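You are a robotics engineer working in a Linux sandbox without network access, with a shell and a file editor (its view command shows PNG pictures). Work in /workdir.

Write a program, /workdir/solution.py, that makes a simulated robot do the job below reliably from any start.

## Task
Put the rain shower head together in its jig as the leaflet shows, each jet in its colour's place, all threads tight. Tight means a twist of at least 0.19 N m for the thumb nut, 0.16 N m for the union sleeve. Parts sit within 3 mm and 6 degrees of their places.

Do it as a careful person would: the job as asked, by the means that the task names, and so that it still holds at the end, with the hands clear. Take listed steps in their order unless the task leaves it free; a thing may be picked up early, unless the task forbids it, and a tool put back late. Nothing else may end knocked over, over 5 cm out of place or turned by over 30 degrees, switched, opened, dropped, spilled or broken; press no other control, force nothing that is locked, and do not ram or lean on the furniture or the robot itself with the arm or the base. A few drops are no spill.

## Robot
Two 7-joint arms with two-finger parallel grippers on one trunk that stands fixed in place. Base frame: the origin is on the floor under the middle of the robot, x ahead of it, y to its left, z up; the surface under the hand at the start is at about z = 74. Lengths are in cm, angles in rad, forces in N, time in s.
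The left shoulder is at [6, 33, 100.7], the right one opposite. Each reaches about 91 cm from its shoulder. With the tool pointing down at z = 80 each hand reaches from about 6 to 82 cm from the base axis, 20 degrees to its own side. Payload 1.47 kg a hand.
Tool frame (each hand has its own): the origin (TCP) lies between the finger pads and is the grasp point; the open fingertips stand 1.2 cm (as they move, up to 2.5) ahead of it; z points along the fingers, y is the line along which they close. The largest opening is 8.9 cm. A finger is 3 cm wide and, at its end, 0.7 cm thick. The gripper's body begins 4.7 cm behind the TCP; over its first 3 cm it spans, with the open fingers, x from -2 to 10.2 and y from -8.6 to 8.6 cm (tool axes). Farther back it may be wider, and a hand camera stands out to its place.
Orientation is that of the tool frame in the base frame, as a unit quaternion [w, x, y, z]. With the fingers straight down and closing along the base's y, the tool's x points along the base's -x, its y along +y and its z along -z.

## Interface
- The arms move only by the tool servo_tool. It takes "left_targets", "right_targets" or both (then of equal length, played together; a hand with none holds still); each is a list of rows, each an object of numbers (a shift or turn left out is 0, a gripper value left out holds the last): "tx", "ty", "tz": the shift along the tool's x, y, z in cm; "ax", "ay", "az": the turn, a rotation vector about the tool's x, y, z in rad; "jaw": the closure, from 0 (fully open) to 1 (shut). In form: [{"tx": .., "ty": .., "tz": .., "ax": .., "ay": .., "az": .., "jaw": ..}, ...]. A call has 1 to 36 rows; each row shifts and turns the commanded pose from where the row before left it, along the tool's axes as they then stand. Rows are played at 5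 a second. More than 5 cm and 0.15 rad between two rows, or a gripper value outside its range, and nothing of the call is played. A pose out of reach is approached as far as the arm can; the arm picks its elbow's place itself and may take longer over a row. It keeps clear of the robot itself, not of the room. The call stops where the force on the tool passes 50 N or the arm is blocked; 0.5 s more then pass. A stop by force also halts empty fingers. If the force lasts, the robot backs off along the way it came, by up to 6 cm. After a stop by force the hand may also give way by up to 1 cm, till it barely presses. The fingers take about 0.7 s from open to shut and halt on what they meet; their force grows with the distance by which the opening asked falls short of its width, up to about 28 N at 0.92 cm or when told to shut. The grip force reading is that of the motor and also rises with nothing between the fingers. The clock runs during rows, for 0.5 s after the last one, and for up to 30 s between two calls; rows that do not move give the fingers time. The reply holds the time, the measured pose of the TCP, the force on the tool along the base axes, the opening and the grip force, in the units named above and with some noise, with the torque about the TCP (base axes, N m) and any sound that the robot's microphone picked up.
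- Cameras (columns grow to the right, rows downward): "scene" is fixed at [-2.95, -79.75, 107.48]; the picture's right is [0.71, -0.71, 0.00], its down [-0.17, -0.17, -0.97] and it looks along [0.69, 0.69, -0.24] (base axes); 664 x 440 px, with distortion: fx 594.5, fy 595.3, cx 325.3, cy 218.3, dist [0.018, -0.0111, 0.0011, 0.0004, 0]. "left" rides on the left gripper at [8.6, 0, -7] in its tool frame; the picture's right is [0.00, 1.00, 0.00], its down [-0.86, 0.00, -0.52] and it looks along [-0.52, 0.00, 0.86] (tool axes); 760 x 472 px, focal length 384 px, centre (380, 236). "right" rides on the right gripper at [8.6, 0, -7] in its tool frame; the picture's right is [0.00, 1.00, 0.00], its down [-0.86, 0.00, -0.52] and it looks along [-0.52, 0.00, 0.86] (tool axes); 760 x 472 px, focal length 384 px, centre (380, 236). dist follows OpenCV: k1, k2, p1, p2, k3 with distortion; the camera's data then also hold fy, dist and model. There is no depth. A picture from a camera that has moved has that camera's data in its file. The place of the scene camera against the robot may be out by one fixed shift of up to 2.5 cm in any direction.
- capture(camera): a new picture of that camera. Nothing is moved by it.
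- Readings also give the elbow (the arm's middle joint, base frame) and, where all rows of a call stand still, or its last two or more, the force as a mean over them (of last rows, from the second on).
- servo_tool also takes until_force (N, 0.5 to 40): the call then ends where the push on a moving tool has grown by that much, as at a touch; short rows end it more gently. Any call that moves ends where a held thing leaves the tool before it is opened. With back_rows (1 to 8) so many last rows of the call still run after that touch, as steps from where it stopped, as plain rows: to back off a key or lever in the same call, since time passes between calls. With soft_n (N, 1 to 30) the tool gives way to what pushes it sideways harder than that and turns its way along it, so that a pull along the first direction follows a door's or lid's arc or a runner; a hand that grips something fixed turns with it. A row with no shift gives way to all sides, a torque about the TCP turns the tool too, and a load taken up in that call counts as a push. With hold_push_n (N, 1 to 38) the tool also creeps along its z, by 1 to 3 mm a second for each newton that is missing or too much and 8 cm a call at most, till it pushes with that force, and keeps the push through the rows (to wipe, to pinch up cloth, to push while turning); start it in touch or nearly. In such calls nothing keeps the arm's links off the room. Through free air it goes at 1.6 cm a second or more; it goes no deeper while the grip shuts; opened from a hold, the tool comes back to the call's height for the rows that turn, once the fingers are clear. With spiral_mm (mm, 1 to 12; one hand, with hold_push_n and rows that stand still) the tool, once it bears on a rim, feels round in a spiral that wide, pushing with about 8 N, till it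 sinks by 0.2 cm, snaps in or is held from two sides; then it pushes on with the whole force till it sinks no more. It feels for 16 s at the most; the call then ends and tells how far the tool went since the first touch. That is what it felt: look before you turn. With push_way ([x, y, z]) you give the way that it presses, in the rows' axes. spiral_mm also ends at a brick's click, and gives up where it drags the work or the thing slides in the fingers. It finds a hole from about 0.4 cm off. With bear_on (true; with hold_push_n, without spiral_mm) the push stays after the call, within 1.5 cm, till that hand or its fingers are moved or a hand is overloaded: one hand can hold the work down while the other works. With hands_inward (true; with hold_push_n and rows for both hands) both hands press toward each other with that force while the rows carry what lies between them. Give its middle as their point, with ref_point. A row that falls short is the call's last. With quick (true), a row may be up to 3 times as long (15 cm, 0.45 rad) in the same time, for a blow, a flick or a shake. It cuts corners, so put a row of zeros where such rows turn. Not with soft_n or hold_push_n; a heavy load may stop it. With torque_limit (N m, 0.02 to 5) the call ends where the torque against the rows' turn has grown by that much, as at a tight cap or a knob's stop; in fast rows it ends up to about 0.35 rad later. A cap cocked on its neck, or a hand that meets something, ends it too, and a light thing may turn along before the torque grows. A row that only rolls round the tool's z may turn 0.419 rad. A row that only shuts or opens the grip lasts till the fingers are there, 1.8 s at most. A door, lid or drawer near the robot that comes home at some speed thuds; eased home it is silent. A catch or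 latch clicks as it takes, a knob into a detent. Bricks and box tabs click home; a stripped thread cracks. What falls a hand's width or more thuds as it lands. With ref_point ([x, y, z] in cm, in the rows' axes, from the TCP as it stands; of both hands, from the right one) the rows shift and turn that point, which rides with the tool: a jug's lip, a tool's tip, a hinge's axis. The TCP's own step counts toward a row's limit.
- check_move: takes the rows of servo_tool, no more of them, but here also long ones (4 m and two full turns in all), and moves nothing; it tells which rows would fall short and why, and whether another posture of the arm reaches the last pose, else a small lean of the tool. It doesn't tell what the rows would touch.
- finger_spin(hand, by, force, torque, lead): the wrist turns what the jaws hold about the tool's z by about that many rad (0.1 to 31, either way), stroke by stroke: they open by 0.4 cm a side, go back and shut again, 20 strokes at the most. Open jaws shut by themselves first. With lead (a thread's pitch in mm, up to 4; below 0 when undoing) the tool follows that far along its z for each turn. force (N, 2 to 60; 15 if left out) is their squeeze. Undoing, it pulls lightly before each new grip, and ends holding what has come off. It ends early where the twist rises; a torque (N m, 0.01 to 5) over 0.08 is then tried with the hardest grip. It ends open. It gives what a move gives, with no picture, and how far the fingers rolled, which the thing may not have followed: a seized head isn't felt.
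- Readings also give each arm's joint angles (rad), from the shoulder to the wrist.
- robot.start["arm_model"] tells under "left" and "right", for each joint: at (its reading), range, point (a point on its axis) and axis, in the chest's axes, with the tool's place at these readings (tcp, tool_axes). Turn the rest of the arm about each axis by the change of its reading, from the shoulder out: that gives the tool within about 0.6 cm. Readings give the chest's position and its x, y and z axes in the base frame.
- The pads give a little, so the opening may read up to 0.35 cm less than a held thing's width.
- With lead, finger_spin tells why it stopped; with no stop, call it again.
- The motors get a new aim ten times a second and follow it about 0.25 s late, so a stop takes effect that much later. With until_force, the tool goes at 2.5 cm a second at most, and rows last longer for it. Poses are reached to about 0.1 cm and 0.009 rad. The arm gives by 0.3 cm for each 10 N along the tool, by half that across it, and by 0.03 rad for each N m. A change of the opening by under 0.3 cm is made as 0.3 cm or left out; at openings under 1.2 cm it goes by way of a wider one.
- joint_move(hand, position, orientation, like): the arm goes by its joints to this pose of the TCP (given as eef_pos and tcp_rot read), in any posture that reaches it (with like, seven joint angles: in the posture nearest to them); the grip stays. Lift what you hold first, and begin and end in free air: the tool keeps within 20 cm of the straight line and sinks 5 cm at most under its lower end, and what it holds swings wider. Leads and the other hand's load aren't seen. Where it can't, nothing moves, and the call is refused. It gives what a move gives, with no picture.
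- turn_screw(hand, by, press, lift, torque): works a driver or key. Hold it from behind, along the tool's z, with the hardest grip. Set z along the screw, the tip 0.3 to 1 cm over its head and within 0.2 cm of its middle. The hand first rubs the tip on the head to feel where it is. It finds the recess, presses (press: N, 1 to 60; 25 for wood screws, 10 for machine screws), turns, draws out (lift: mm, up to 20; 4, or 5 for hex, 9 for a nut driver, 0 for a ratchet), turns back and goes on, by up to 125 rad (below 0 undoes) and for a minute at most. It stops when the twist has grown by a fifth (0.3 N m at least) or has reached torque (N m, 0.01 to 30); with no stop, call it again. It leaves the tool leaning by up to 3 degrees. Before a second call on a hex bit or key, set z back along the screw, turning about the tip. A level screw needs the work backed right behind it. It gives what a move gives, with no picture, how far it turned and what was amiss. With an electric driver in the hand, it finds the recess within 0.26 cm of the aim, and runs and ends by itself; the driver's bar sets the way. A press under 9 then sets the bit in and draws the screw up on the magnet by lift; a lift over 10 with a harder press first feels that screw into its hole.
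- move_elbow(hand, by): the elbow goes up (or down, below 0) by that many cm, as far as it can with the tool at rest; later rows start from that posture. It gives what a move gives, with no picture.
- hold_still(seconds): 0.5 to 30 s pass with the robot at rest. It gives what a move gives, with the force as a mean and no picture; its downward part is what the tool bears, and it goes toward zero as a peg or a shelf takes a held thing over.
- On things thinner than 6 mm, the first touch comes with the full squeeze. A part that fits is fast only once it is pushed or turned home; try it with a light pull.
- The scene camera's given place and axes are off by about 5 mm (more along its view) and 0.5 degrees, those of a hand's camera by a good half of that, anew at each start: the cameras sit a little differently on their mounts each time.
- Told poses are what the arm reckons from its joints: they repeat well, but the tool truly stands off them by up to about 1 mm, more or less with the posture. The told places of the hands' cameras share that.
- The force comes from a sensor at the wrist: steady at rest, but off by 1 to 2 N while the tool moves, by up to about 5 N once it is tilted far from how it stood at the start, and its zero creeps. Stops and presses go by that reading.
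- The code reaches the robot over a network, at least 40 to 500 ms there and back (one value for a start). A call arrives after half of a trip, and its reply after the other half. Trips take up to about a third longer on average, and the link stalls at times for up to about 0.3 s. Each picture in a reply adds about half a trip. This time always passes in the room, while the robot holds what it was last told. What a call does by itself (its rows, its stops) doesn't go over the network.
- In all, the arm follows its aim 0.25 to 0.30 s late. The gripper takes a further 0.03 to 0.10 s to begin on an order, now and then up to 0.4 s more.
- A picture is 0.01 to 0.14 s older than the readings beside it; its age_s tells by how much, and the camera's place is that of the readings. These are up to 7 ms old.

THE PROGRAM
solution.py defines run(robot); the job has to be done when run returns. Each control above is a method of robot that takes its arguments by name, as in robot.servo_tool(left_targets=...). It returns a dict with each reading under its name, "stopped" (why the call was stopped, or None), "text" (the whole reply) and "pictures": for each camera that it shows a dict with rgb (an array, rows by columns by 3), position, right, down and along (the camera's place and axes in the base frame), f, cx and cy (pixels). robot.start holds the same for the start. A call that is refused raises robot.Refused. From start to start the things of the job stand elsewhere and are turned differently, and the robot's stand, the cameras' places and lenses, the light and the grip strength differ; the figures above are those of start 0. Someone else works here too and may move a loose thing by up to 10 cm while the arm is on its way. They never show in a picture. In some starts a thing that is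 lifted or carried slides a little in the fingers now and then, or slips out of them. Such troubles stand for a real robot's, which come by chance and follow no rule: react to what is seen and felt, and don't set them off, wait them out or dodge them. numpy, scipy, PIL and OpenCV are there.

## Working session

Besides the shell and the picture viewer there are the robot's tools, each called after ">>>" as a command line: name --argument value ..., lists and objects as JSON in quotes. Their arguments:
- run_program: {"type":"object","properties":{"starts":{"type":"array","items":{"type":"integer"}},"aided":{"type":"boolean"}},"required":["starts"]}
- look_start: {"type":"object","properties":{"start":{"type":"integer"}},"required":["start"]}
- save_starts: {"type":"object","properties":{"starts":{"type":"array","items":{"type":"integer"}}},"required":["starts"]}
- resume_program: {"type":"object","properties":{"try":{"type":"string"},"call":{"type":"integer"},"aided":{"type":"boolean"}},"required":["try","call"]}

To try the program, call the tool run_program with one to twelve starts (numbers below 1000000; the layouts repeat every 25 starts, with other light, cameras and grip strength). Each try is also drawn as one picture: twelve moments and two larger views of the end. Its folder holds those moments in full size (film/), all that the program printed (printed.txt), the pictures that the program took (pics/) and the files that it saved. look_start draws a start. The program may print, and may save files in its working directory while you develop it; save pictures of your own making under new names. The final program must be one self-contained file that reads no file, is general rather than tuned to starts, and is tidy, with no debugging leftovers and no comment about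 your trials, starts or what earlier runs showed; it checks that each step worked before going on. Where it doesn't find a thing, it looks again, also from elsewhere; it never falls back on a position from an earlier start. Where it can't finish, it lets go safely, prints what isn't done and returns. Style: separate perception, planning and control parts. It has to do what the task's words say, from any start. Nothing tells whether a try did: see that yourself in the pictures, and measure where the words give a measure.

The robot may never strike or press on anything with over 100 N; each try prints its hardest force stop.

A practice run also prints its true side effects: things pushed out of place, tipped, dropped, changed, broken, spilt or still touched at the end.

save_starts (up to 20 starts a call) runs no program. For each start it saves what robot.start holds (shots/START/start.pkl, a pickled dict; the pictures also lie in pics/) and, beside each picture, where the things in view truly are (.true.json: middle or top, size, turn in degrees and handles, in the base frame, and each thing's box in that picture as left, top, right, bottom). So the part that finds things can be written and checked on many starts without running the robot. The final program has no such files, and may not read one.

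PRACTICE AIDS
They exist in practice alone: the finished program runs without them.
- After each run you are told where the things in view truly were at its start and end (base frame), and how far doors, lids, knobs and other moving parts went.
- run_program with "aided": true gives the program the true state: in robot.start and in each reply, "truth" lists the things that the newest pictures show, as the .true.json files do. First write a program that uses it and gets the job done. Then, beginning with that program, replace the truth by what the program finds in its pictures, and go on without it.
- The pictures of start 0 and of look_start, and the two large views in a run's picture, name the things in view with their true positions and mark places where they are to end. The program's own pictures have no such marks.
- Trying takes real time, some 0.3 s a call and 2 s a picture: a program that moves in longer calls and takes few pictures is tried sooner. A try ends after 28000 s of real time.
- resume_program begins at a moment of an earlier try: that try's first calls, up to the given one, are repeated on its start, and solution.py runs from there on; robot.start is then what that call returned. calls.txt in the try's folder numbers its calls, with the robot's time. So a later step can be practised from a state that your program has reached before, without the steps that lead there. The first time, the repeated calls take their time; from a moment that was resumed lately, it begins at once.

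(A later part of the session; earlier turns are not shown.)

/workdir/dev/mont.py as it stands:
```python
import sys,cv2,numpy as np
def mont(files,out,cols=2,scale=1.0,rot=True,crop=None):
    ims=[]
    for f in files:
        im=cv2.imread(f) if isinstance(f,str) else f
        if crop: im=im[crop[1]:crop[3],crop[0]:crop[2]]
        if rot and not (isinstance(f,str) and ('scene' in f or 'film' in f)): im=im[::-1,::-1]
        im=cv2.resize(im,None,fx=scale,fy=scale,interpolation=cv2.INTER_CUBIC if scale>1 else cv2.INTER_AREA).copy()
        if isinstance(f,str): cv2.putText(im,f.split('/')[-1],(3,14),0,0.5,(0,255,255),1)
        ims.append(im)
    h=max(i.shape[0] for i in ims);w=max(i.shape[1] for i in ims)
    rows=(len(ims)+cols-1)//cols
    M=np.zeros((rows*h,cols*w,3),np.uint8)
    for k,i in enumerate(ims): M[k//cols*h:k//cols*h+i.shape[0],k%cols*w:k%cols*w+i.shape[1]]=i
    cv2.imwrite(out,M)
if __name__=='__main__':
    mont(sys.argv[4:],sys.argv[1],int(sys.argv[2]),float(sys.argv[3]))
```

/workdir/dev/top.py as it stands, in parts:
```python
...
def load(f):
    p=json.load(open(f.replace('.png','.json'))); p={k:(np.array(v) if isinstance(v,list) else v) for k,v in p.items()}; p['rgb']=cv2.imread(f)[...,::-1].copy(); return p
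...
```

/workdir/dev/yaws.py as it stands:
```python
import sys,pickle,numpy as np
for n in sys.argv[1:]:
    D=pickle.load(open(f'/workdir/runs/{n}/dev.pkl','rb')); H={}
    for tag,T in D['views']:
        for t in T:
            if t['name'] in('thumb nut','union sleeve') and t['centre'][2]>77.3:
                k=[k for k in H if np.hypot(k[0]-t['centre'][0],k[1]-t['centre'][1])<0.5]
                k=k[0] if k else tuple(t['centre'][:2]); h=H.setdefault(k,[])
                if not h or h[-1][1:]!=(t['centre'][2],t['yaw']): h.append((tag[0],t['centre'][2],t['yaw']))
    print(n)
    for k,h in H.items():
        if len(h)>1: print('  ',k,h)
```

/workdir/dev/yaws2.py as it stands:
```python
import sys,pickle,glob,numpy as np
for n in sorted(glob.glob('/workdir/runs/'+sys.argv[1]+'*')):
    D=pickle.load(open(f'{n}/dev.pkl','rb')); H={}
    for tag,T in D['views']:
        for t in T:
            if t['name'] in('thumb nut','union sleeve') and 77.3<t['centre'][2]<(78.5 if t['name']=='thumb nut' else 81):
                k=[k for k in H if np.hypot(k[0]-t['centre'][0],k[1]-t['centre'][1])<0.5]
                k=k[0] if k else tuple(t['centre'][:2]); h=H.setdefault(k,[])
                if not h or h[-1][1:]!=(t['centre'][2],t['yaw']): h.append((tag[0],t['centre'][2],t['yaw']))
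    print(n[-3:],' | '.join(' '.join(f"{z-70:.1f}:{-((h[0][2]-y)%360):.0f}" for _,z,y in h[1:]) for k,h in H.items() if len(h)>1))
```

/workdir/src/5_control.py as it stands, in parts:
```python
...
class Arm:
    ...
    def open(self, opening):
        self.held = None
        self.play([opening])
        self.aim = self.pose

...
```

>>> run_program --starts '[105,107,141,200,202,204,206,208,209,210,211,212]' --aided true

```text
start 105: the program ran to its end; ended at 1799 s after 1008 calls; force stops 0; side effects: none; picture: runs/026_start105/film.png
truly, at the start (base frame, cm): rain jet middle [50.1, 32.4, 75.0], turned -2.0 degrees; mist jet middle [54.6, 6.2, 75.0], turned 14.0 degrees; rain jet middle [70.2, 5.8, 75.0], turned 153.0 degrees; mist jet middle [46.8, -15.4, 75.0], turned -61.0 degrees; massage jet middle [52.2, 23.9, 75.0], turned 0.0 degrees; mist jet middle [76.5, 7.7, 75.0], turned 76.0 degrees; rain jet middle [67.3, 22.9, 75.0], turned 146.0 degrees; mist jet middle [59.2, 17.2, 75.0], turned -145.0 degrees; rain jet middle [48.1, 4.9, 75.0], turned -172.0 degrees; seal frame middle [68.2, -31.9, 74.8], turned -10.0 degrees; back cover middle [81.5, 23.8, 75.9], turned 9.0 degrees; flow limiter middle [88.1, -46.0, 74.8], turned 124.0 degrees; ball joint middle [71.3, -56.9, 76.3], turned 135.0 degrees; inlet filter middle [48.4, -39.4, 75.0], turned 180.0 degrees; thumb nut middle [50.4, -8.8, 74.8], turned -167.0 degrees; thumb nut middle [45.6, -2.7, 74.8], turned -28.0 degrees
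truly, at the end (base frame, cm): back cover middle [66.9, -8.0, 77.4], turned 0.0 degrees; ball joint middle [67.0, -8.0, 82.0], turned 165.0 degrees; inlet filter middle [67.1, -8.0, 84.2], turned -150.0 degrees; thumb nut middle [60.6, -1.7, 77.6], turned 6.0 degrees; thumb nut middle [73.2, -1.8, 77.6], turned 142.0 degrees; thumb nut middle [73.0, -14.4, 77.6], turned 163.0 degrees; thumb nut middle [60.5, -14.3, 77.6], turned -24.0 degrees; union sleeve middle [66.9, -8.0, 80.3], turned 1.0 degrees; fittings block middle [65.8, -49.0, 74.8], turned -90.0 degrees
left 0 real 3248

start 107: the program ran to its end; ended at 1810 s after 1022 calls; force stops 0; side effects: none; picture: runs/026_start107/film.png
truly, at the start (base frame, cm): rain jet middle [45.2, 27.0, 75.0], turned -144.0 degrees; mist jet middle [51.6, 40.8, 75.0], turned 87.0 degrees; rain jet middle [49.5, -27.8, 75.0], turned -142.0 degrees; mist jet middle [43.6, 39.6, 75.0], turned -12.0 degrees; massage jet middle [50.1, 5.0, 75.0], turned 22.0 degrees; mist jet middle [38.2, 40.1, 75.0], turned 158.0 degrees; rain jet middle [45.5, 34.4, 75.0], turned 93.0 degrees; mist jet middle [43.8, 10.8, 75.0], turned -86.0 degrees; rain jet middle [56.2, 18.1, 75.0], turned 103.0 degrees; seal frame middle [62.6, -18.1, 74.8], turned 16.0 degrees; back cover middle [65.4, 39.3, 75.9], turned -171.0 degrees; flow limiter middle [47.6, -7.3, 74.8], turned 24.0 degrees; ball joint middle [55.9, -5.2, 76.3], turned -30.0 degrees; inlet filter middle [44.1, -23.2, 75.0], turned 139.0 degrees; thumb nut middle [43.9, 20.5, 74.8], turned 3.0 degrees; thumb nut middle [44.1, -38.9, 74.8], turned 26.0 degrees
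truly, at the end (base frame, cm): back cover middle [61.7, 7.1, 77.4], turned 180.0 degrees; ball joint middle [61.7, 7.0, 82.0], turned -30.0 degrees; inlet filter middle [61.8, 7.0, 84.2], turned 150.0 degrees; thumb nut middle [68.0, 13.4, 77.6], turned -148.0 degrees; thumb nut middle [68.0, 0.8, 77.6], turned -91.0 degrees; thumb nut middle [55.4, 13.4, 77.6], turned 51.0 degrees; thumb nut middle [55.4, 0.8, 77.6], turned 148.0 degrees; union sleeve middle [61.7, 7.1, 80.3], turned 108.0 degrees; fittings block middle [60.8, -34.0, 74.8], turned -90.0 degrees
left 0 real 2882

start 141: the program ran to its end; ended at 2462 s after 1664 calls; force stops 0; side effects: none; picture: runs/026_start141/film.png
truly, at the start (base frame, cm): rain jet middle [51.2, 0.7, 75.0], turned 94.0 degrees; mist jet middle [60.5, 21.2, 75.0], turned -17.0 degrees; rain jet middle [50.7, -26.9, 75.0], turned 27.0 degrees; mist jet middle [54.5, 35.3, 75.0], turned -1.0 degrees; massage jet middle [57.6, -4.1, 75.0], turned 105.0 degrees; mist jet middle [51.3, 28.4, 75.0], turned -55.0 degrees; rain jet middle [73.4, 40.0, 75.0], turned 128.0 degrees; mist jet middle [73.5, 33.1, 75.0], turned 157.0 degrees; rain jet middle [60.4, 13.0, 75.0], turned -94.0 degrees; seal frame middle [72.3, -32.4, 74.8], turned 1.0 degrees; back cover middle [76.0, 17.3, 75.9], turned -113.0 degrees; flow limiter middle [57.0, -45.6, 74.8], turned 136.0 degrees; ball joint middle [59.8, -31.3, 76.3], turned 3.0 degrees; inlet filter middle [76.0, -62.5, 75.0], turned 142.0 degrees; thumb nut middle [56.3, -20.5, 74.8], turned 14.0 degrees; thumb nut middle [82.4, -20.9, 74.8], turned 2.0 degrees
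truly, at the end (base frame, cm): seal frame middle [71.8, -8.0, 75.8], turned 90.0 degrees; back cover middle [71.7, -8.0, 77.4], turned -180.0 degrees; ball joint middle [71.8, -7.9, 82.0], turned 17.0 degrees; inlet filter middle [71.8, -8.0, 84.2], turned -174.0 degrees; thumb nut middle [78.0, -1.8, 77.6], turned -142.0 degrees; thumb nut middle [65.4, -1.8, 77.6], turned -141.0 degrees; thumb nut middle [65.4, -14.4, 77.6], turned 130.0 degrees; thumb nut middle [78.0, -14.4, 77.6], turned -138.0 degrees; union sleeve middle [71.7, -8.0, 80.3], turned 180.0 degrees; fittings block middle [70.8, -49.0, 74.8], turned -90.0 degrees
left 0 real 5179

start 200: the program ran to its end; ended at 1770 s after 975 calls; force stops 0; side effects: none; picture: runs/026_start200/film.png
truly, at the start (base frame, cm): rain jet middle [47.2, 32.6, 75.0], turned -116.0 degrees; mist jet middle [47.0, 2.6, 75.0], turned 56.0 degrees; rain jet middle [52.9, -0.2, 75.0], turned -140.0 degrees; mist jet middle [52.8, 6.8, 75.0], turned 92.0 degrees; massage jet middle [46.2, 20.0, 75.0], turned 33.0 degrees; mist jet middle [52.0, 18.3, 75.0], turned -176.0 degrees; rain jet middle [56.9, 29.4, 75.0], turned -160.0 degrees; mist jet middle [60.8, 42.0, 75.0], turned -113.0 degrees; rain jet middle [53.3, 23.7, 75.0], turned 150.0 degrees; seal frame middle [67.2, -24.9, 74.8], turned -94.0 degrees; back cover middle [69.6, 21.3, 75.9], turned 93.0 degrees; flow limiter middle [49.1, -43.5, 74.8], turned -130.0 degrees; ball joint middle [79.3, -22.9, 76.3], turned -105.0 degrees; inlet filter middle [57.2, -54.3, 75.0], turned -144.0 degrees; thumb nut middle [45.3, -36.3, 74.8], turned -9.0 degrees; thumb nut middle [48.5, -30.9, 74.8], turned -112.0 degrees
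truly, at the end (base frame, cm): back cover middle [66.7, -3.0, 77.4], turned 90.0 degrees; ball joint middle [66.8, -3.0, 82.0], turned -91.0 degrees; inlet filter middle [66.8, -2.9, 84.2], turned -98.0 degrees; thumb nut middle [60.4, -9.3, 77.6], turned -165.0 degrees; thumb nut middle [60.5, 3.3, 77.6], turned 92.0 degrees; thumb nut middle [73.1, 3.2, 77.6], turned 138.0 degrees; thumb nut middle [73.0, -9.4, 77.6], turned 23.0 degrees; union sleeve middle [66.7, -3.0, 80.3], turned 171.0 degrees; fittings block middle [65.8, -44.0, 74.8], turned -90.0 degrees
left 0 real 2815

start 202: the program ran to its end; ended at 2125 s after 1353 calls; force stops 0; side effects: none; picture: runs/026_start202/film.png
truly, at the start (base frame, cm): rain jet middle [51.5, 22.2, 75.0], turned 81.0 degrees; mist jet middle [55.5, 15.9, 75.0], turned -133.0 degrees; rain jet middle [55.6, 7.1, 75.0], turned -60.0 degrees; mist jet middle [60.0, 38.0, 75.0], turned -105.0 degrees; massage jet middle [51.7, 56.5, 75.0], turned -124.0 degrees; mist jet middle [52.0, -15.5, 75.0], turned 140.0 degrees; rain jet middle [49.5, 15.1, 75.0], turned -56.0 degrees; mist jet middle [55.2, 49.9, 75.0], turned -166.0 degrees; rain jet middle [85.6, -5.4, 75.0], turned 108.0 degrees; seal frame middle [75.4, -23.5, 74.8], turned 169.0 degrees; back cover middle [75.1, 35.3, 75.9], turned -44.0 degrees; flow limiter middle [59.6, -26.7, 74.8], turned 105.0 degrees; ball joint middle [61.6, -9.0, 76.3], turned -173.0 degrees; inlet filter middle [51.3, -5.2, 75.0], turned 102.0 degrees; thumb nut middle [55.2, -21.4, 74.8], turned 90.0 degrees; thumb nut middle [57.8, -2.5, 74.8], turned -115.0 degrees
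truly, at the end (base frame, cm): back cover middle [71.8, 2.0, 77.4], turned -91.0 degrees; ball joint middle [71.9, 2.0, 82.0], turned -173.0 degrees; inlet filter middle [71.9, 2.1, 84.2], turned 99.0 degrees; thumb nut middle [65.4, -4.2, 77.6], turned -88.0 degrees; thumb nut middle [78.2, 8.3, 77.6], turned 92.0 degrees; thumb nut middle [65.6, 8.4, 77.6], turned 61.0 degrees; thumb nut middle [78.0, -4.3, 77.6], turned 146.0 degrees; union sleeve middle [71.8, 2.0, 80.3], turned 110.0 degrees; fittings block middle [70.8, -39.0, 74.8], turned -90.0 degrees
left 0 real 4080

start 204: the program ran to its end; ended at 1415 s after 827 calls; force stops 0; side effects: none; picture: runs/026_start204/film.png
truly, at the start (base frame, cm): rain jet middle [46.0, 46.1, 75.0], turned -19.0 degrees; mist jet middle [55.1, 14.1, 75.0], turned 160.0 degrees; rain jet middle [39.4, -21.6, 75.0], turned 85.0 degrees; mist jet middle [49.4, -7.8, 75.0], turned 45.0 degrees; massage jet middle [44.4, 39.9, 75.0], turned 59.0 degrees; mist jet middle [41.4, 13.2, 75.0], turned 174.0 degrees; rain jet middle [67.5, 11.7, 75.0], turned 167.0 degrees; mist jet middle [48.5, 24.8, 75.0], turned 45.0 degrees; rain jet middle [47.7, 18.6, 75.0], turned 162.0 degrees; seal frame middle [59.8, -24.2, 74.8], turned 177.0 degrees; back cover middle [65.1, 28.8, 75.9], turned -21.0 degrees; flow limiter middle [65.4, -57.8, 74.8], turned 37.0 degrees; ball joint middle [44.3, -49.7, 76.3], turned -120.0 degrees; inlet filter middle [75.9, -15.9, 75.0], turned 113.0 degrees; thumb nut middle [46.5, -44.1, 74.8], turned -107.0 degrees; thumb nut middle [47.6, -26.3, 74.8], turned -21.0 degrees
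truly, at the end (base frame, cm): back cover middle [61.8, -3.1, 77.4], turned -91.0 degrees; ball joint middle [61.9, -3.0, 82.0], turned -60.0 degrees; inlet filter middle [62.0, -2.9, 84.2], turned 129.0 degrees; thumb nut middle [68.0, -9.4, 77.6], turned 105.0 degrees; thumb nut middle [68.2, 3.2, 77.6], turned 155.0 degrees; thumb nut middle [55.4, -9.2, 77.6], turned -7.0 degrees; thumb nut middle [55.6, 3.4, 77.6], turned -136.0 degrees; union sleeve middle [61.8, -3.1, 80.3], turned -58.0 degrees; fittings block middle [60.8, -44.0, 74.8], turned -90.0 degrees
left 0 real 2192

start 206: the program ran to its end; ended at 2686 s after 1959 calls; force stops 0; side effects: none; picture: runs/026_start206/film.png
truly, at the start (base frame, cm): rain jet middle [53.5, 29.8, 75.0], turned 147.0 degrees; mist jet middle [63.5, 35.5, 75.0], turned -23.0 degrees; rain jet middle [59.7, 24.1, 75.0], turned -68.0 degrees; mist jet middle [53.9, -12.3, 75.0], turned -38.0 degrees; massage jet middle [68.7, 24.5, 75.0], turned 78.0 degrees; mist jet middle [59.7, 30.0, 75.0], turned 20.0 degrees; rain jet middle [60.0, 51.9, 75.0], turned -151.0 degrees; mist jet middle [66.3, 49.2, 75.0], turned -129.0 degrees; rain jet middle [56.3, 14.8, 75.0], turned 84.0 degrees; seal frame middle [70.6, -15.4, 74.8], turned -115.0 degrees; back cover middle [79.4, 41.2, 75.9], turned 8.0 degrees; flow limiter middle [56.3, -30.1, 74.8], turned -47.0 degrees; ball joint middle [83.7, -7.3, 76.3], turned 11.0 degrees; inlet filter middle [85.0, -12.7, 75.0], turned 46.0 degrees; thumb nut middle [54.4, 8.3, 74.8], turned 85.0 degrees; thumb nut middle [55.0, 2.4, 74.8], turned -44.0 degrees
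truly, at the end (base frame, cm): back cover middle [71.8, 7.0, 77.4], turned 0.0 degrees; ball joint middle [71.9, 7.0, 82.0], turned 25.0 degrees; inlet filter middle [72.0, 7.0, 84.2], turned 90.0 degrees; thumb nut middle [78.1, 13.3, 77.6], turned -79.0 degrees; thumb nut middle [65.5, 13.4, 77.6], turned 155.0 degrees; thumb nut middle [65.4, 0.8, 77.6], turned 55.0 degrees; thumb nut middle [78.0, 0.7, 77.6], turned -166.0 degrees; union sleeve middle [71.8, 7.0, 80.3], turned -46.0 degrees; fittings block middle [70.8, -34.0, 74.8], turned -90.0 degrees
left 0 real 6173

start 208: the program ran to its end; ended at 1718 s after 968 calls; force stops 0; side effects: none; picture: runs/026_start208/film.png
truly, at the start (base frame, cm): rain jet middle [70.1, 22.4, 75.0], turned -77.0 degrees; mist jet middle [49.8, 38.1, 75.0], turned 0.0 degrees; rain jet middle [47.4, -1.1, 75.0], turned 157.0 degrees; mist jet middle [45.0, -9.6, 75.0], turned -144.0 degrees; massage jet middle [52.9, 16.0, 75.0], turned -53.0 degrees; mist jet middle [51.1, 10.2, 75.0], turned 125.0 degrees; rain jet middle [58.1, 36.4, 75.0], turned -36.0 degrees; mist jet middle [78.1, 15.4, 75.0], turned -146.0 degrees; rain jet middle [53.0, -11.6, 75.0], turned 36.0 degrees; seal frame middle [64.6, -24.9, 74.8], turned -73.0 degrees; back cover middle [75.2, 35.5, 75.9], turned -95.0 degrees; flow limiter middle [48.3, -26.4, 74.8], turned -109.0 degrees; ball joint middle [44.2, -42.6, 76.3], turned -172.0 degrees; inlet filter middle [47.0, -21.1, 75.0], turned -176.0 degrees; thumb nut middle [43.5, -38.3, 74.8], turned -121.0 degrees; thumb nut middle [45.2, 10.3, 74.8], turned 111.0 degrees
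truly, at the end (base frame, cm): back cover middle [66.7, 2.0, 77.4], turned -90.0 degrees; ball joint middle [66.7, 2.1, 82.0], turned -128.0 degrees; inlet filter middle [66.8, 2.1, 84.2], turned -162.0 degrees; thumb nut middle [73.0, -4.4, 77.6], turned -140.0 degrees; thumb nut middle [60.5, 8.4, 77.6], turned -2.0 degrees; thumb nut middle [73.1, 8.2, 77.6], turned -135.0 degrees; thumb nut middle [60.4, -4.2, 77.6], turned 41.0 degrees; union sleeve middle [66.7, 2.0, 80.3], turned 108.0 degrees; fittings block middle [65.8, -39.0, 74.8], turned -90.0 degrees
left 0 real 2943

start 209: the program ran to its end; ended at 2138 s after 1043 calls; force stops 0; side effects: none; picture: runs/026_start209/film.png
truly, at the start (base frame, cm): rain jet middle [42.9, 3.7, 75.0], turned 35.0 degrees; mist jet middle [38.7, 42.0, 75.0], turned 150.0 degrees; rain jet middle [48.2, -14.8, 75.0], turned 158.0 degrees; mist jet middle [46.4, 31.3, 75.0], turned -76.0 degrees; massage jet middle [47.1, 13.9, 75.0], turned -110.0 degrees; mist jet middle [49.3, 23.8, 75.0], turned 169.0 degrees; rain jet middle [40.8, 21.9, 75.0], turned -95.0 degrees; mist jet middle [53.6, 46.7, 75.0], turned -39.0 degrees; rain jet middle [55.6, 13.0, 75.0], turned -101.0 degrees; seal frame middle [67.8, -31.5, 74.8], turned 87.0 degrees; back cover middle [65.1, 28.4, 75.9], turned 42.0 degrees; flow limiter middle [69.4, -17.5, 74.8], turned -77.0 degrees; ball joint middle [48.6, -32.7, 76.3], turned 50.0 degrees; inlet filter middle [47.5, -50.9, 75.0], turned 155.0 degrees; thumb nut middle [62.8, 11.9, 74.8], turned 94.0 degrees; thumb nut middle [75.7, -0.1, 74.8], turned -144.0 degrees
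truly, at the end (base frame, cm): back cover middle [61.7, -2.9, 77.4], turned 0.0 degrees; flow limiter middle [61.8, -2.9, 79.3], turned -58.0 degrees; ball joint middle [61.8, -2.9, 82.0], turned 85.0 degrees; inlet filter middle [61.7, -2.9, 84.2], turned -174.0 degrees; thumb nut middle [68.1, 3.2, 77.6], turned -95.0 degrees; thumb nut middle [55.5, 3.4, 77.6], turned 37.0 degrees; thumb nut middle [55.4, -9.2, 77.6], turned -148.0 degrees; thumb nut middle [68.0, -9.4, 77.6], turned 171.0 degrees; union sleeve middle [61.7, -2.9, 80.3], turned 3.0 degrees; fittings block middle [60.8, -44.0, 74.8], turned -90.0 degrees
left 0 real 3551

start 210: the program ran to its end; ended at 1960 s after 1132 calls; force stops 0; side effects: none; picture: runs/026_start210/film.png
truly, at the start (base frame, cm): rain jet middle [64.0, 41.0, 75.0], turned 63.0 degrees; mist jet middle [50.2, 37.4, 75.0], turned 112.0 degrees; rain jet middle [71.1, 26.1, 75.0], turned 77.0 degrees; mist jet middle [59.7, 23.0, 75.0], turned -122.0 degrees; massage jet middle [73.1, 42.4, 75.0], turned -66.0 degrees; mist jet middle [48.6, 1.4, 75.0], turned -31.0 degrees; rain jet middle [52.0, 30.9, 75.0], turned -173.0 degrees; mist jet middle [57.6, 10.5, 75.0], turned -77.0 degrees; rain jet middle [69.7, 19.9, 75.0], turned 118.0 degrees; seal frame middle [73.7, -16.7, 74.8], turned 11.0 degrees; back cover middle [89.1, 42.2, 75.9], turned 91.0 degrees; flow limiter middle [71.9, -40.7, 74.8], turned 108.0 degrees; ball joint middle [47.4, -18.6, 76.3], turned -88.0 degrees; inlet filter middle [50.2, -29.7, 75.0], turned -177.0 degrees; thumb nut middle [55.5, -37.4, 74.8], turned -66.0 degrees; thumb nut middle [50.6, 17.9, 74.8], turned -11.0 degrees
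truly, at the end (base frame, cm): back cover middle [71.7, 7.0, 77.4], turned 89.0 degrees; ball joint middle [71.9, 6.9, 82.0], turned -57.0 degrees; inlet filter middle [71.8, 7.0, 84.2], turned -146.0 degrees; thumb nut middle [78.0, 0.6, 77.6], turned 161.0 degrees; thumb nut middle [78.1, 13.2, 77.6], turned -177.0 degrees; thumb nut middle [65.5, 13.4, 77.6], turned 63.0 degrees; thumb nut middle [65.4, 0.8, 77.6], turned -115.0 degrees; union sleeve middle [71.7, 7.0, 80.3], turned -50.0 degrees; fittings block middle [70.8, -34.0, 74.8], turned -90.0 degrees
left 0 real 3409

start 211: the program ran to its end; ended at 6023 s after 2246 calls; force stops 0; side effects: none; picture: runs/026_start211/film.png
truly, at the start (base frame, cm): rain jet middle [46.6, 35.0, 75.0], turned 170.0 degrees; mist jet middle [52.2, 40.3, 75.0], turned 25.0 degrees; rain jet middle [47.0, -15.9, 75.0], turned -110.0 degrees; mist jet middle [47.4, 20.1, 75.0], turned -85.0 degrees; massage jet middle [55.4, 12.3, 75.0], turned 57.0 degrees; mist jet middle [78.7, 4.6, 75.0], turned 133.0 degrees; rain jet middle [62.7, 17.8, 75.0], turned -55.0 degrees; mist jet middle [56.2, 22.2, 75.0], turned -151.0 degrees; rain jet middle [47.5, -27.9, 75.0], turned 108.0 degrees; seal frame middle [62.6, -31.4, 74.8], turned 88.0 degrees; back cover middle [78.2, 34.5, 75.9], turned -136.0 degrees; flow limiter middle [80.7, -16.7, 74.8], turned 9.0 degrees; ball joint middle [42.3, -27.0, 76.3], turned -91.0 degrees; inlet filter middle [44.7, -39.2, 75.0], turned 45.0 degrees; thumb nut middle [80.4, -11.9, 74.8], turned -32.0 degrees; thumb nut middle [49.0, -7.4, 74.8], turned -150.0 degrees
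truly, at the end (base frame, cm): rain jet middle [48.7, 6.6, 75.0], turned 98.0 degrees; mist jet middle [52.2, 40.3, 75.0], turned 25.0 degrees; rain jet middle [47.0, -15.9, 75.0], turned -110.0 degrees; mist jet middle [47.4, 20.1, 75.0], turned -85.0 degrees; massage jet middle [55.4, 12.3, 75.0], turned 57.0 degrees; mist jet middle [78.7, 4.6, 75.0], turned 133.0 degrees; rain jet middle [62.7, 17.8, 75.0], turned -55.0 degrees; mist jet middle [56.2, 22.2, 75.0], turned -151.0 degrees; rain jet middle [47.5, -27.9, 75.0], turned 108.0 degrees; seal frame middle [62.6, -31.4, 74.8], turned 88.0 degrees; back cover middle [78.2, 34.5, 75.9], turned -136.0 degrees; flow limiter middle [80.7, -16.7, 74.8], turned 9.0 degrees; ball joint middle [42.3, -27.0, 76.3], turned -91.0 degrees; inlet filter middle [44.7, -39.2, 75.0], turned 45.0 degrees; thumb nut middle [80.4, -11.9, 74.8], turned -32.0 degrees; thumb nut middle [49.0, -7.4, 74.8], turned -150.0 degrees
left 19 real 7170

start 212: the program ran to its end; ended at 1850 s after 1085 calls; force stops 0; side effects: none; picture: runs/026_start212/film.png
truly, at the start (base frame, cm): rain jet middle [58.9, 21.1, 75.0], turned 19.0 degrees; mist jet middle [56.6, 29.6, 75.0], turned 81.0 degrees; rain jet middle [51.7, 12.6, 75.0], turned 152.0 degrees; mist jet middle [72.8, 21.4, 75.0], turned 99.0 degrees; massage jet middle [57.9, 35.1, 75.0], turned 176.0 degrees; mist jet middle [42.9, 13.4, 75.0], turned -147.0 degrees; rain jet middle [67.1, 20.6, 75.0], turned 123.0 degrees; mist jet middle [59.9, 43.8, 75.0], turned 47.0 degrees; rain jet middle [44.7, 20.1, 75.0], turned -70.0 degrees; seal frame middle [61.3, -15.2, 74.8], turned 124.0 degrees; back cover middle [75.5, 41.8, 75.9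], turned 170.0 degrees; flow limiter middle [51.2, -39.5, 74.8], turned 1.0 degrees; ball joint middle [79.4, -25.2, 76.3], turned 107.0 degrees; inlet filter middle [46.6, -25.0, 75.0], turned 78.0 degrees; thumb nut middle [46.2, -0.5, 74.8], turned 104.0 degrees; thumb nut middle [52.5, 0.8, 74.8], turned -97.0 degrees
truly, at the end (base frame, cm): back cover middle [66.7, 7.0, 77.4], turned 179.0 degrees; ball joint middle [66.9, 7.0, 82.0], turned 136.0 degrees; inlet filter middle [66.9, 7.1, 84.2], turned 112.0 degrees; thumb nut middle [60.6, 13.4, 77.6], turned -13.0 degrees; thumb nut middle [73.2, 13.2, 77.6], turned 121.0 degrees; thumb nut middle [60.4, 0.8, 77.6], turned -35.0 degrees; thumb nut middle [73.0, 0.6, 77.6], turned 17.0 degrees; union sleeve middle [66.7, 7.0, 80.3], turned 0.0 degrees; fittings block middle [65.8, -34.0, 74.8], turned -90.0 degrees
left 0 real 3398
```

```bash
cd /workdir; python3 dev/ev.py 026 | cut -c1-900; python3 dev/yaws2.py 026
```

```text
== 105 19 fitted oor1 T41[.37] T44[.41] T43[.45] T44[.33] T1.[LOOSE .41] T0 [ok .45] T0 [ok .43] T0 [ok .34] T0 [ok .31] T18[.41] T0 [ok .48]
== 107 19 fitted oor3 T44[.43] #337 nut SLIP left (k2 z4.7 t179 .79) rg l [-49 54>-90 -21] (k3 z5.2 t89 .51) rg l [-90 54>-90 -15] (k4 z4.7 t1 .90) #415 nut SLIP left (k6 z4.7 t0 .92) T45[.43] T45[.40] T41[.41] T0 [ok .41] T0 [ok .42] T0 [ok .42] T0 [ok .41] T18[.57] T0 [ok .45]
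== 141 20 fitted oor1 #206 mist slid (k1 z4.9 t0 .74) #291 rain SLIP right (k3 z5.0 t0 .90) T38[.11 .29] T45[.33] T43[.31] T43[.28] T3.[LOOSE .31] T0 [ok .33] T4.[ok .29] T2.[LOOSE .33] T0 [ok .34] T0 [ok .30] T0 [ok .33] T0 [ok .34] T18[.42] T0 [ok .41]
== 200 19 fitted oor3 #142 mist NOHOLD (k2 z5.0 t0 .97) nudge r [0 0>0 0] (k3 z5.8 t0 .91) T40[.34] T42[.41] T43[.39] T44[.34] T0.[LOOSE .40] T0 [ok .43] T0 [ok .34] T0 [ok .31] T0 [ok .38] T22[.65] T0 [ok .52]
== 202 19 fitted oor1 #56 rain NOHOLD (k2 z5.0 t0 .92) T39[.38] T46[.35] T42[.33] T36[.38] T1.[LOOSE .39] T0 [ok .40] T0 [ok .32] T0 [ok .30] T0 [ok .37] T18[.51] T0 [ok .48]
== 204 19 fitted oor1 #61 rain NOHOLD (k2 z5.0 t0 .91) T44[.40] T44[.35] T44[.41] T46[.44] T0 [ok .42] T0 [ok .43] T0 [ok .38] T0 [ok .31] T20[.63] T0 [ok .62]
== 206 22 fitted oor1 #225 seal moved (k2 z4.7 t0 .96) nudge l [0 0>0 0] (k3 z5.8 t1 .90) T39[.32] T43[.34] T44[.30] T23[.31] T1.[LOOSE .40] T0 [ok .39] T0 [ok .34] T2.[LOOSE .39] T0 [ok .34] T4.[LOOSE .30] T0 [ok .46] T0 [ok .39] T0 [ok .38] T0 [ok .33] T19[.53] T0 [ok .38]
== 208 19 fitted oor1 #171 rain slid (k1 z5.0 t0 .90) #198 rain moved (k3 z5.0 t0 .90) T41[.27] T43[.42] T44[.33] T41[.26] T0 [ok .40] T0 [ok .37] T0 [ok .42] T0 [ok .37] T20[.29] T0 [ok .33]
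== 209 19 fitted oor1 #129 massage moved (k2 z5.0 t0 .93) nudge r [0 15>0 15] (k3 z5.7 t0 .92) T45[.43] T40[.34] T43[.44] T42[.40] T4.[LOOSE .33] T4.[LOOSE .42] T0 [ok .42] T0 [ok .34] T0 [ok .44] T0 [ok .40] (k4 z0.7 t0 .49) T20[.64] T0 [ok .63]
== 210 19 fitted oor1 nudge l [0 30>0 30] (k1 z5.8 t0 .92) #275 cov SLIP left (k3 z4.7 t0 .90) T43[.32] T44[.32] T43[.42] T39[.39] T1.[LOOSE .33] T0 [ok .33] T0 [ok .38] T0 [ok .43] T0 [ok .41] T18[.50] T0 [ok .40]
== 211 0 fitted oor3 (k3 none) (k4 none) (k5 none) (k7 none) (k8 none) (k9 none) (k11 none) (k12 none) (k13 none) (k15 none) (k16 none) (k18 none) rg l [0 0>0 0] #250 rain NOHOLD (k22 z5.0 t0 .90) rg l [0 0>-30 0] (k23 z5.0 t0 .89) (k25 none) rg l [-30 0>-30 0] #369 rain SLIP left (k29 z5.0 t1 .89) rg l [-45 0>-60 0] (k30 z5.0 t1 .89) (k32 none) rg l [-60 0>-90 0] (k35 z5.0 t0 .87) (k37 none) rg l [-90 -15>-30 -15] (k40 z5.0 t0 .92) (k42 none) rg l [-60 -15>-60 -19] (k45 z5.0 t0 .92) (k47 none) rg l [-45 -15>-30 -15] (k50 z5.0 t0 .91) (k52 none) rg l [0 30>-60 30] (k55 z5.0 t0 .91) (k57 none) rg l [-135 0>-90 0] (k60 z5.0 t0 .90) (k62 none) rg l [-45 30>-30 22] (k65 z5.0 t0 .91) (k67 none) rg l [15 42>-30 42] (k70 z5.0 t0 .91) (k72 none) rg l [0 15>0 15] (k75 z5.0 t0 .92) (k77 none) rg l [45 30>30 30] (k80 z5.0 t0 .90) (k82 none) rg l [-60 -28>-90 -28] (k85 z5.0 t0 .89) (k87 none) rg r [
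== 212 19 fitted oor1 nudge l [0 0>0 0] (k1 z5.7 t0 .91) T41[.40] T44[.35] T44[.34] T43[.39] T2.[LOOSE .38] T0 [ok .41] T0 [ok .40] T0 [ok .34] T0 [ok .35] T19[.49] T0 [ok .52]
105 7.6:-147 7.6:-146 7.6:-181 | 7.6:-180 7.6:-179 7.6:-180 7.6:-179 7.6:-180
107 7.6:-183 7.6:-182 | 7.6:-161
141 7.6:-157 7.6:-171 | 7.6:-173
200 7.6:-186 7.6:-185 7.6:-186 | 7.6:-183 7.6:-184
202 7.6:-91 7.6:-169 7.6:-168 | 7.6:-184
204 7.6:-201 7.6:-202 7.6:-201 7.6:-202 | 7.6:-178 7.6:-177 7.6:-178
206 7.6:-127 7.6:-128 7.6:-127 7.6:-177 7.6:-176 7.6:-178 7.6:-177 | 7.6:-172 7.6:-171 7.6:-172 7.6:-169 7.6:-168
208 7.6:-107 7.6:-114 | 7.6:-78 7.6:-101 7.6:-102 7.6:-101
209 7.6:-89 7.6:-177 7.6:-178 | 7.6:-90 7.6:-180 7.6:-181 7.6:-180
210 7.6:-150 7.6:-169 7.6:-167 7.6:-166 | 7.6:-162 7.6:-161
211 
212 7.6:-126 7.6:-156 7.6:-157 | 7.6:-157 7.6:-158 7.6:-157 7.6:-158 7.6:-157
```

```bash
cd /workdir; grep -v "^  #" runs/026_start211/log.txt | head -48 | cut -c1-190
```

```text
 SEE #20 get_bearings face plate [66.35 -3.26 74.96] tilt 0.0 yaw -5.2 score 0.10 d [-0.45 -0.46 0.01] 
 SEE #20 get_bearings face plate [66.84 -2.83 75.16] tilt 0.0 yaw -0.1 score 0.71 d [0.04 -0.03 0.21] 
 SEE #20 get_bearings face plate [66.84 -2.83 75.16] tilt 0.0 yaw -0.1 score 0.71 d [0.04 -0.03 0.21] 
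 SEE #20 get_bearings face plate [66.84 -2.83 75.16] tilt 0.0 yaw -0.0 score 0.71 d [0.04 -0.03 0.21] 
 SEE #20 get_bearings face plate [67.21 -2.56 74.96] tilt 0.0 yaw 4.8 score 0.16 d [0.41 0.24 0.01] 
 SEE #49 stock seal frame [62.65 -31.19 73.99] tilt 0.0 yaw -2.1 score 0.97  TRUE-est [-0.05 -0.21 0.01] tilt 0 yaw 88.0
 SEE #49 stock mist jet [47.37 20.26 74.02] tilt 0.0 yaw -0.0 score 0.92  TRUE-est [0.03 -0.16 -0.02] tilt 0 yaw -85.0
 SEE #49 stock mist jet [52.18 40.42 74.01] tilt 0.0 yaw 0.0 score 0.91  TRUE-est [0.02 -0.12 -0.01] tilt 0 yaw 25.0
 SEE #49 stock thumb nut [49.02 -7.29 74.01] tilt 0.0 yaw 0.0 score 0.88  TRUE-est [-0.02 -0.11 0.04] tilt 0 yaw -150.0
 SEE #49 stock massage jet [55.42 12.47 74.01] tilt 0.0 yaw 0.0 score 0.88  TRUE-est [-0.02 -0.17 -0.01] tilt 0 yaw 57.0
 SEE #49 stock thumb nut [49.39 -2.12 74.00] tilt 0.0 yaw 0.0 score 0.87  TRUE-est [-0.39 -5.28 0.05] tilt 0 yaw -150.0
 SEE #49 stock thumb nut [54.21 -15.61 74.01] tilt 0.0 yaw 0.0 score 0.86  TRUE-est [-5.21 8.21 0.04] tilt 0 yaw -150.0
 SEE #49 stock rain jet [47.51 -27.70 74.02] tilt 0.0 yaw 0.0 score 0.86  TRUE-est [-0.01 -0.20 -0.02] tilt 0 yaw 108.0
 SEE #49 stock rain jet [47.01 -15.77 74.03] tilt 0.0 yaw -0.0 score 0.86  TRUE-est [-0.01 -0.13 -0.03] tilt 0 yaw -110.0
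 SEE #49 stock thumb nut [80.41 -11.77 74.00] tilt 0.0 yaw 0.0 score 0.84  TRUE-est [-0.01 -0.13 0.05] tilt 0 yaw -32.0
 SEE #49 stock back cover [78.13 34.65 73.97] tilt 0.0 yaw 43.5 score 0.83  TRUE-est [0.07 -0.15 1.26] tilt 0 yaw -136.0
 SEE #49 stock rain jet [46.58 35.10 74.02] tilt 0.0 yaw 0.0 score 0.83  TRUE-est [0.02 -0.10 -0.02] tilt 0 yaw 170.0
 SEE #49 stock flow limiter [80.77 -16.56 74.00] tilt 0.0 yaw -0.0 score 0.82  TRUE-est [-0.07 -0.14 0.00] tilt 0 yaw 9.0
 SEE #49 stock ball joint [42.34 -26.81 74.01] tilt 0.0 yaw 0.1 score 0.81  TRUE-est [-0.04 -0.19 -0.06] tilt 0 yaw -91.0
 STOCK missing [('rain jet', 1), ('mist jet', 2), ('union sleeve', 1), ('inlet filter', 1)] cpu 8.0
 LEADS #49 k1 [] cpu 9.2 true [([46.6, 35.0, 75.0], 0), ([47.0, -15.9, 75.0], 0), ([62.7, 17.8, 75.0], 0), ([47.5, -27.9, 75.0], 0)]
 LEADS #49 k2 [('[43.48 67.94 75.01]', 0, 0.2), ('[54.54 67.25 75.47]', 60, 0.16), ('[62.65 -2.84 75.95]', 0, 0.15)] cpu 26.7 true [([52.2, 40.3, 75.0], 0), ([47.4, 20.1, 75.0], 0), ([78.7, 
 SEE #59 NOTFOUND mist jet [43.48 67.94 74.01] tilt 0.1 yaw 0.0 score 0.20  
ID k3 mist jet none 
 SEE #68 NOTFOUND mist jet [54.53 66.39 74.96] tilt 59.7 yaw -0.2 score 0.16  
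ID k4 mist jet none 
 SEE #81 NOTFOUND mist jet [62.65 -2.83 74.95] tilt 0.3 yaw -0.1 score 0.15  TRUE-est [16.05 7.44 -0.95] tilt 0 yaw 133.0
ID k5 mist jet none T [16.05 7.44 -0.95] tilt 0 
 LEADS #81 k6 [('[43.48 67.94 75.01]', 0, 0.2), ('[54.54 67.25 75.47]', 60, 0.16), ('[62.65 -2.84 75.95]', 0, 0.15)] cpu 26.1 true [([52.2, 40.3, 75.0], 0), ([47.4, 20.1, 75.0], 0), ([78.7, 
 SEE #91 NOTFOUND mist jet [43.48 67.94 74.01] tilt 0.1 yaw 0.0 score 0.20  
ID k7 mist jet none 
 SEE #100 NOTFOUND mist jet [54.53 66.39 74.96] tilt 59.7 yaw -0.2 score 0.16  
ID k8 mist jet none 
 SEE #113 NOTFOUND mist jet [62.65 -2.83 74.95] tilt 0.3 yaw -0.1 score 0.15  TRUE-est [16.05 7.44 -0.95] tilt 0 yaw 133.0
ID k9 mist jet none T [16.05 7.44 -0.95] tilt 0 
 LEADS #113 k10 [('[39.21 58.35 75.75]', 90, 0.23), ('[88.13 -23.66 75.74]', 91, 0.21), ('[43.28 68.20 75.75]', 90, 0.2), ('[72.10 -2.74 76.70]', 90, 0.2)] cpu 17.7 true []
 SEE #123 NOTFOUND union sleeve [40.96 58.35 75.75] tilt 89.9 yaw -0.2 score 0.23  
ID k11 union sleeve none 
 SEE #133 NOTFOUND union sleeve [88.02 -25.41 75.78] tilt 91.3 yaw -3.9 score 0.21  
ID k12 union sleeve none 
 SEE #143 NOTFOUND union sleeve [44.86 68.96 75.75] tilt 89.9 yaw -64.2 score 0.20  
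ID k13 union sleeve none 
 LEADS #143 k14 [('[73.68 -45.76 74.87]', 64, 0.22), ('[87.24 -19.78 74.99]', 180, 0.18)] cpu 6.7 true [([44.7, -39.2, 75.0], 0)]
 SEE #156 NOTFOUND inlet filter [73.90 -46.63 74.43] tilt 64.0 yaw -0.1 score 0.22  
ID k15 inlet filter none 
 SEE #165 NOTFOUND inlet filter [87.24 -19.78 75.99] tilt 179.8 yaw -179.9 score 0.18  
ID k16 inlet filter none 
 LEADS #177 k17 [] cpu 14.4 true [([46.6, 35.0, 75.0], 0), ([47.0, -15.9, 75.0], 0), ([62.7, 17.8, 75.0], 0), ([47.5, -27.9, 75.0], 0)]
```

```bash
cd /workdir; cat dev/lib.py; python3 - <<'E'
import pickle,glob,numpy as np
for n in sorted(glob.glob('runs/026*')):
    D=pickle.load(open(n+'/dev.pkl','rb')); s=D['stocks'][0]
    print(n[-3:],'plate',s[2].round(1),'leaflet',s[4].round(1),round(np.degrees(np.arctan2(s[5][1,0],s[5][0,0])),1))
E
```

```text
import sys,glob,json,pickle,time,os
sys.path.insert(0,'/workdir/dev')
from top import load
from mont import mont
for _f in sorted(glob.glob('/workdir/src/[0-8]_*.py')): exec(compile(open(_f).read(),_f,'exec'))
np.set_printoptions(precision=2,suppress=True,linewidth=170)
def crop(view,shape,pose,size=200,half=None,label='',dots=True):
    c=pose(shape.middle); u=view.project(c); d=view.pose.inverse()(c)[2]
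    h=(half or (3.2 if isinstance(shape,Round) else 12))*384/d; s=size/2/h
    M=np.array([[s,0,size/2-s*u[0]],[0,s,size/2-s*u[1]]])
    src=(255*(view.rgb[...,::-1]/255)**0.7); src[view.clear==0]*=[1.3,0.8,0.8]
    im=cv2.warpAffine(src,M,(size,size),flags=cv2.INTER_CUBIC).clip(0,255).astype(np.uint8)
    if dots:
      for q in view.outline(shape,pose)[1]@M[:,:2].T+M[:,2]:
        if 0<=q[0]<size-1 and 0<=q[1]<size-1: im[int(q[1]):int(q[1])+2,int(q[0]):int(q[0])+2]=(255,0,255)
    im=im[::-1,::-1].copy(); cv2.putText(im,label,(2,12),0,0.42,(0,255,255)); return im
SHAPES={s.name:s for s in (*KIT,SEAL,COVER,STUD_END,SPIGOT,PIPE_END,face_plate())}
class Run:
    def __init__(s,name):
        s.d='/workdir/runs/'+name; s.D=pickle.load(open(s.d+'/dev.pkl','rb')); s.cams={}
        for k,(m,o) in s.D['cams'].items(): c=s.cams[k]=Camera(); c.mount,c.offset=m,o
        s.files=sorted((f for f in glob.glob(s.d+'/pics/*.png') if not os.path.basename(f).startswith('000')),key=lambda f:int(os.path.basename(f).split('_')[0]))
        s.tags=[t for t,_ in s.D['views'] if t[0]]; s.truth={t[0]:T for t,T in s.D['views']}
    def view(s,call):
        i=[t[0] for t in s.tags].index(call); _,side,op=s.tags[i]; assert side in s.files[i]
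        v=View(load(s.files[i]),s.cams[side],op); v.tag=s.tags[i]; return v
    def scene(s,k=0,stock=False):
        call,tags,pp,pR,lp,lR,cl,(lo,bu),*s.arg=s.D['stocks'][k]
        V0=[s.view(t[0]) for t in s.D['stocks'][0][1] if t[0]]
        sc=Scene(V0,Pose(pp,pR),Pose(lp,lR)); sc.clutter=cl
        sc.loose,sc.built=([Thing(SHAPES[n],Pose(p,R)) for n,p,R in l] for l in (lo,bu))
        V=[s.view(t[0]) for t in tags if t[0]] if k else V0
        if stock: sc.take_stock(V); k or sc.note_clutter(V)
        return sc,V
class A:
    def __init__(s,side): s.side=side; s.sign=1 if side=='left' else -1; s.shoulder=np.array([6,33.*s.sign,100.7])
arms=[A('right'),A('left')]
def ang(p,a): return np.round(hand_angles(p,a.shoulder)[:2]/DEG).astype(int).tolist()
105 plate [66.6 -7.8 75. ] leaflet [ 84.  -12.4  74. ] 0.0
107 plate [61.8  7.2 75. ] leaflet [80.8 -2.8 74. ] 2.5
141 plate [71.8 -8.5 75. ] leaflet [89.6 -9.2 74. ] -2.5
200 plate [66.9 -2.9 75. ] leaflet [84.8 -7.2 74. ] -2.5
202 plate [71.7  1.9 75. ] leaflet [92.8 -2.4 74. ] 7.5
204 plate [61.9 -3.2 75. ] leaflet [82.8 -8.4 74. ] -2.5
206 plate [71.8  6.9 75. ] leaflet [93.6  7.2 74. ] -12.5
208 plate [66.9  2.1 75. ] leaflet [84.4  0.4 74. ] -2.5
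209 plate [61.6 -3.1 75. ] leaflet [81.2 -8.8 74. ] -2.5
210 plate [71.6  6.9 75. ] leaflet [89.2  1.2 74. ] -12.5
211 plate [66.8 -2.8 75. ] leaflet [66.4 34.4 74. ] -45.0
212 plate [66.7  6.8 75. ] leaflet [79.2  6.  74. ] -2.5
```

```bash
cd /workdir; python3 dev/yaws.py 026_start208 026_start204; grep -h "BORE\|^turned\|BACK" runs/026_start208/log.txt | cut -c1-230
```

```text
026_start208
   (60.5, 8.4) [(463, 78.2, 112.0), (503, 77.6, 5.0), (769, 77.6, -2.0)]
   (73.0, -4.2) [(592, 78.2, -39.0), (701, 77.6, -117.0), (839, 77.6, -140.0), (928, 77.6, -141.0), (965, 77.6, -140.0)]
026_start204
   (68.2, 3.2) [(320, 78.2, -3.0), (372, 77.6, 156.0), (387, 77.6, 155.0), (607, 77.6, 156.0), (792, 77.6, 155.0)]
   (68.0, -9.4) [(498, 78.2, -77.0), (572, 77.6, 105.0), (751, 77.6, 106.0), (792, 77.6, 105.0)]
 BORE 0.03 False 1/40 -1/32 -1/32 3/32
 BORE 0.02 False -0/40 2/32 0/32 2/32
 BORE 0.01 False 0/48 1/32 1/32 1/32
 BORE 0.04 False -2/48 3/48 2/48 3/48 1/48 1/48 1/48 1/48 1/48 4/48 2/48 2/48 3/48 2/48 2/48
 BORE 0.27 True 3/48 6/48 7/48 8/48 8/48 14/48 6/48 6/48 12/48 8/48 14/48 18/48 8/48 27/48 14/48
turned 41.4 True
 BORE 0.04 False 3/48 4/44 4/44 4/44
 BORE 0.42 True 1/40 42/36 41/36
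turned 43.7 True
 BORE 0.02 False 1/48 0/40 -3/40 2/32
 BORE 0.02 False 1/48 1/32 2/32 -1/32
 BORE 0.33 True 0/48 -3/44 -2/40 -8/40 -9/36 -1/32 11/32 22/32 16/32 30/32 33/32 33/36
turned 44.4 True
 BORE 0.02 False -2/48 -1/48 -1/48 2/48
 BORE 0.03 False -2/48 3/44 0/44 1/44
 BORE 0.01 False -0/48 1/48 1/48 1/48
 BORE 0.04 False 2/48 4/48 2/48 1/48
 BORE 0.00 False 1/48 -2/40 -1/32 0/32
 BORE 0.03 False -2/44 1/32 3/32 2/32
 BORE 0.26 True -0/48 5/48 3/48 5/48 4/48 6/48 2/48 16/48 26/48 25/48 20/48 17/48 19/48 13/48
turned 41.9 True
 BACK True 13/48 12/48 12/48 10/48 5/48 5/48 5/44 3/44 1/44 -1/44 -4/40 -5/40 1/32 1/32 2/32 1/32 2/32 1/32 21/32
 BORE 0.40 True -0/44 0/32 1/32 5/32 3/32 1/32 3/32 2/32 2/32 2/32 10/32 18/32 31/36 40/36
turned 0 True
 BACK True -1/48 25/48
 BORE 0.37 True -1/48 2/32 1/32 18/32 22/32 37/36
turned 0 True
 BACK True 6/44 -2/44 2/44 -3/44 0/40 -5/40 -5/40 -9/36 -11/36 -8/36 5/32 12/32 17/32
 BORE 0.42 True 1/44 5/44 1/44 1/44 -1/40 -3/40 -16/36 -11/36 4/32 22/32 29/32 42/36
turned 0 True
 BACK True 1/48 -1/48 23/48
 BORE 0.37 True -1/48 16/32 2/32 0/32 -1/32 2/32 -2/32 -1/32 -0/32 0/32 2/32 1/32 1/32 24/32 37/32 37/36
turned 0 True
 BORE 0.05 False 2/44 5/48 5/48 4/48
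 BORE 0.29 True -0/40 30/48 29/48 28/48 24/48 20/48 18/48 16/48
turned 20.0 True
 BACK True 15/48
 BORE 0.33 True -1/40 33/48 30/48 26/48 24/48 20/48 16/48
turned 0 True
```

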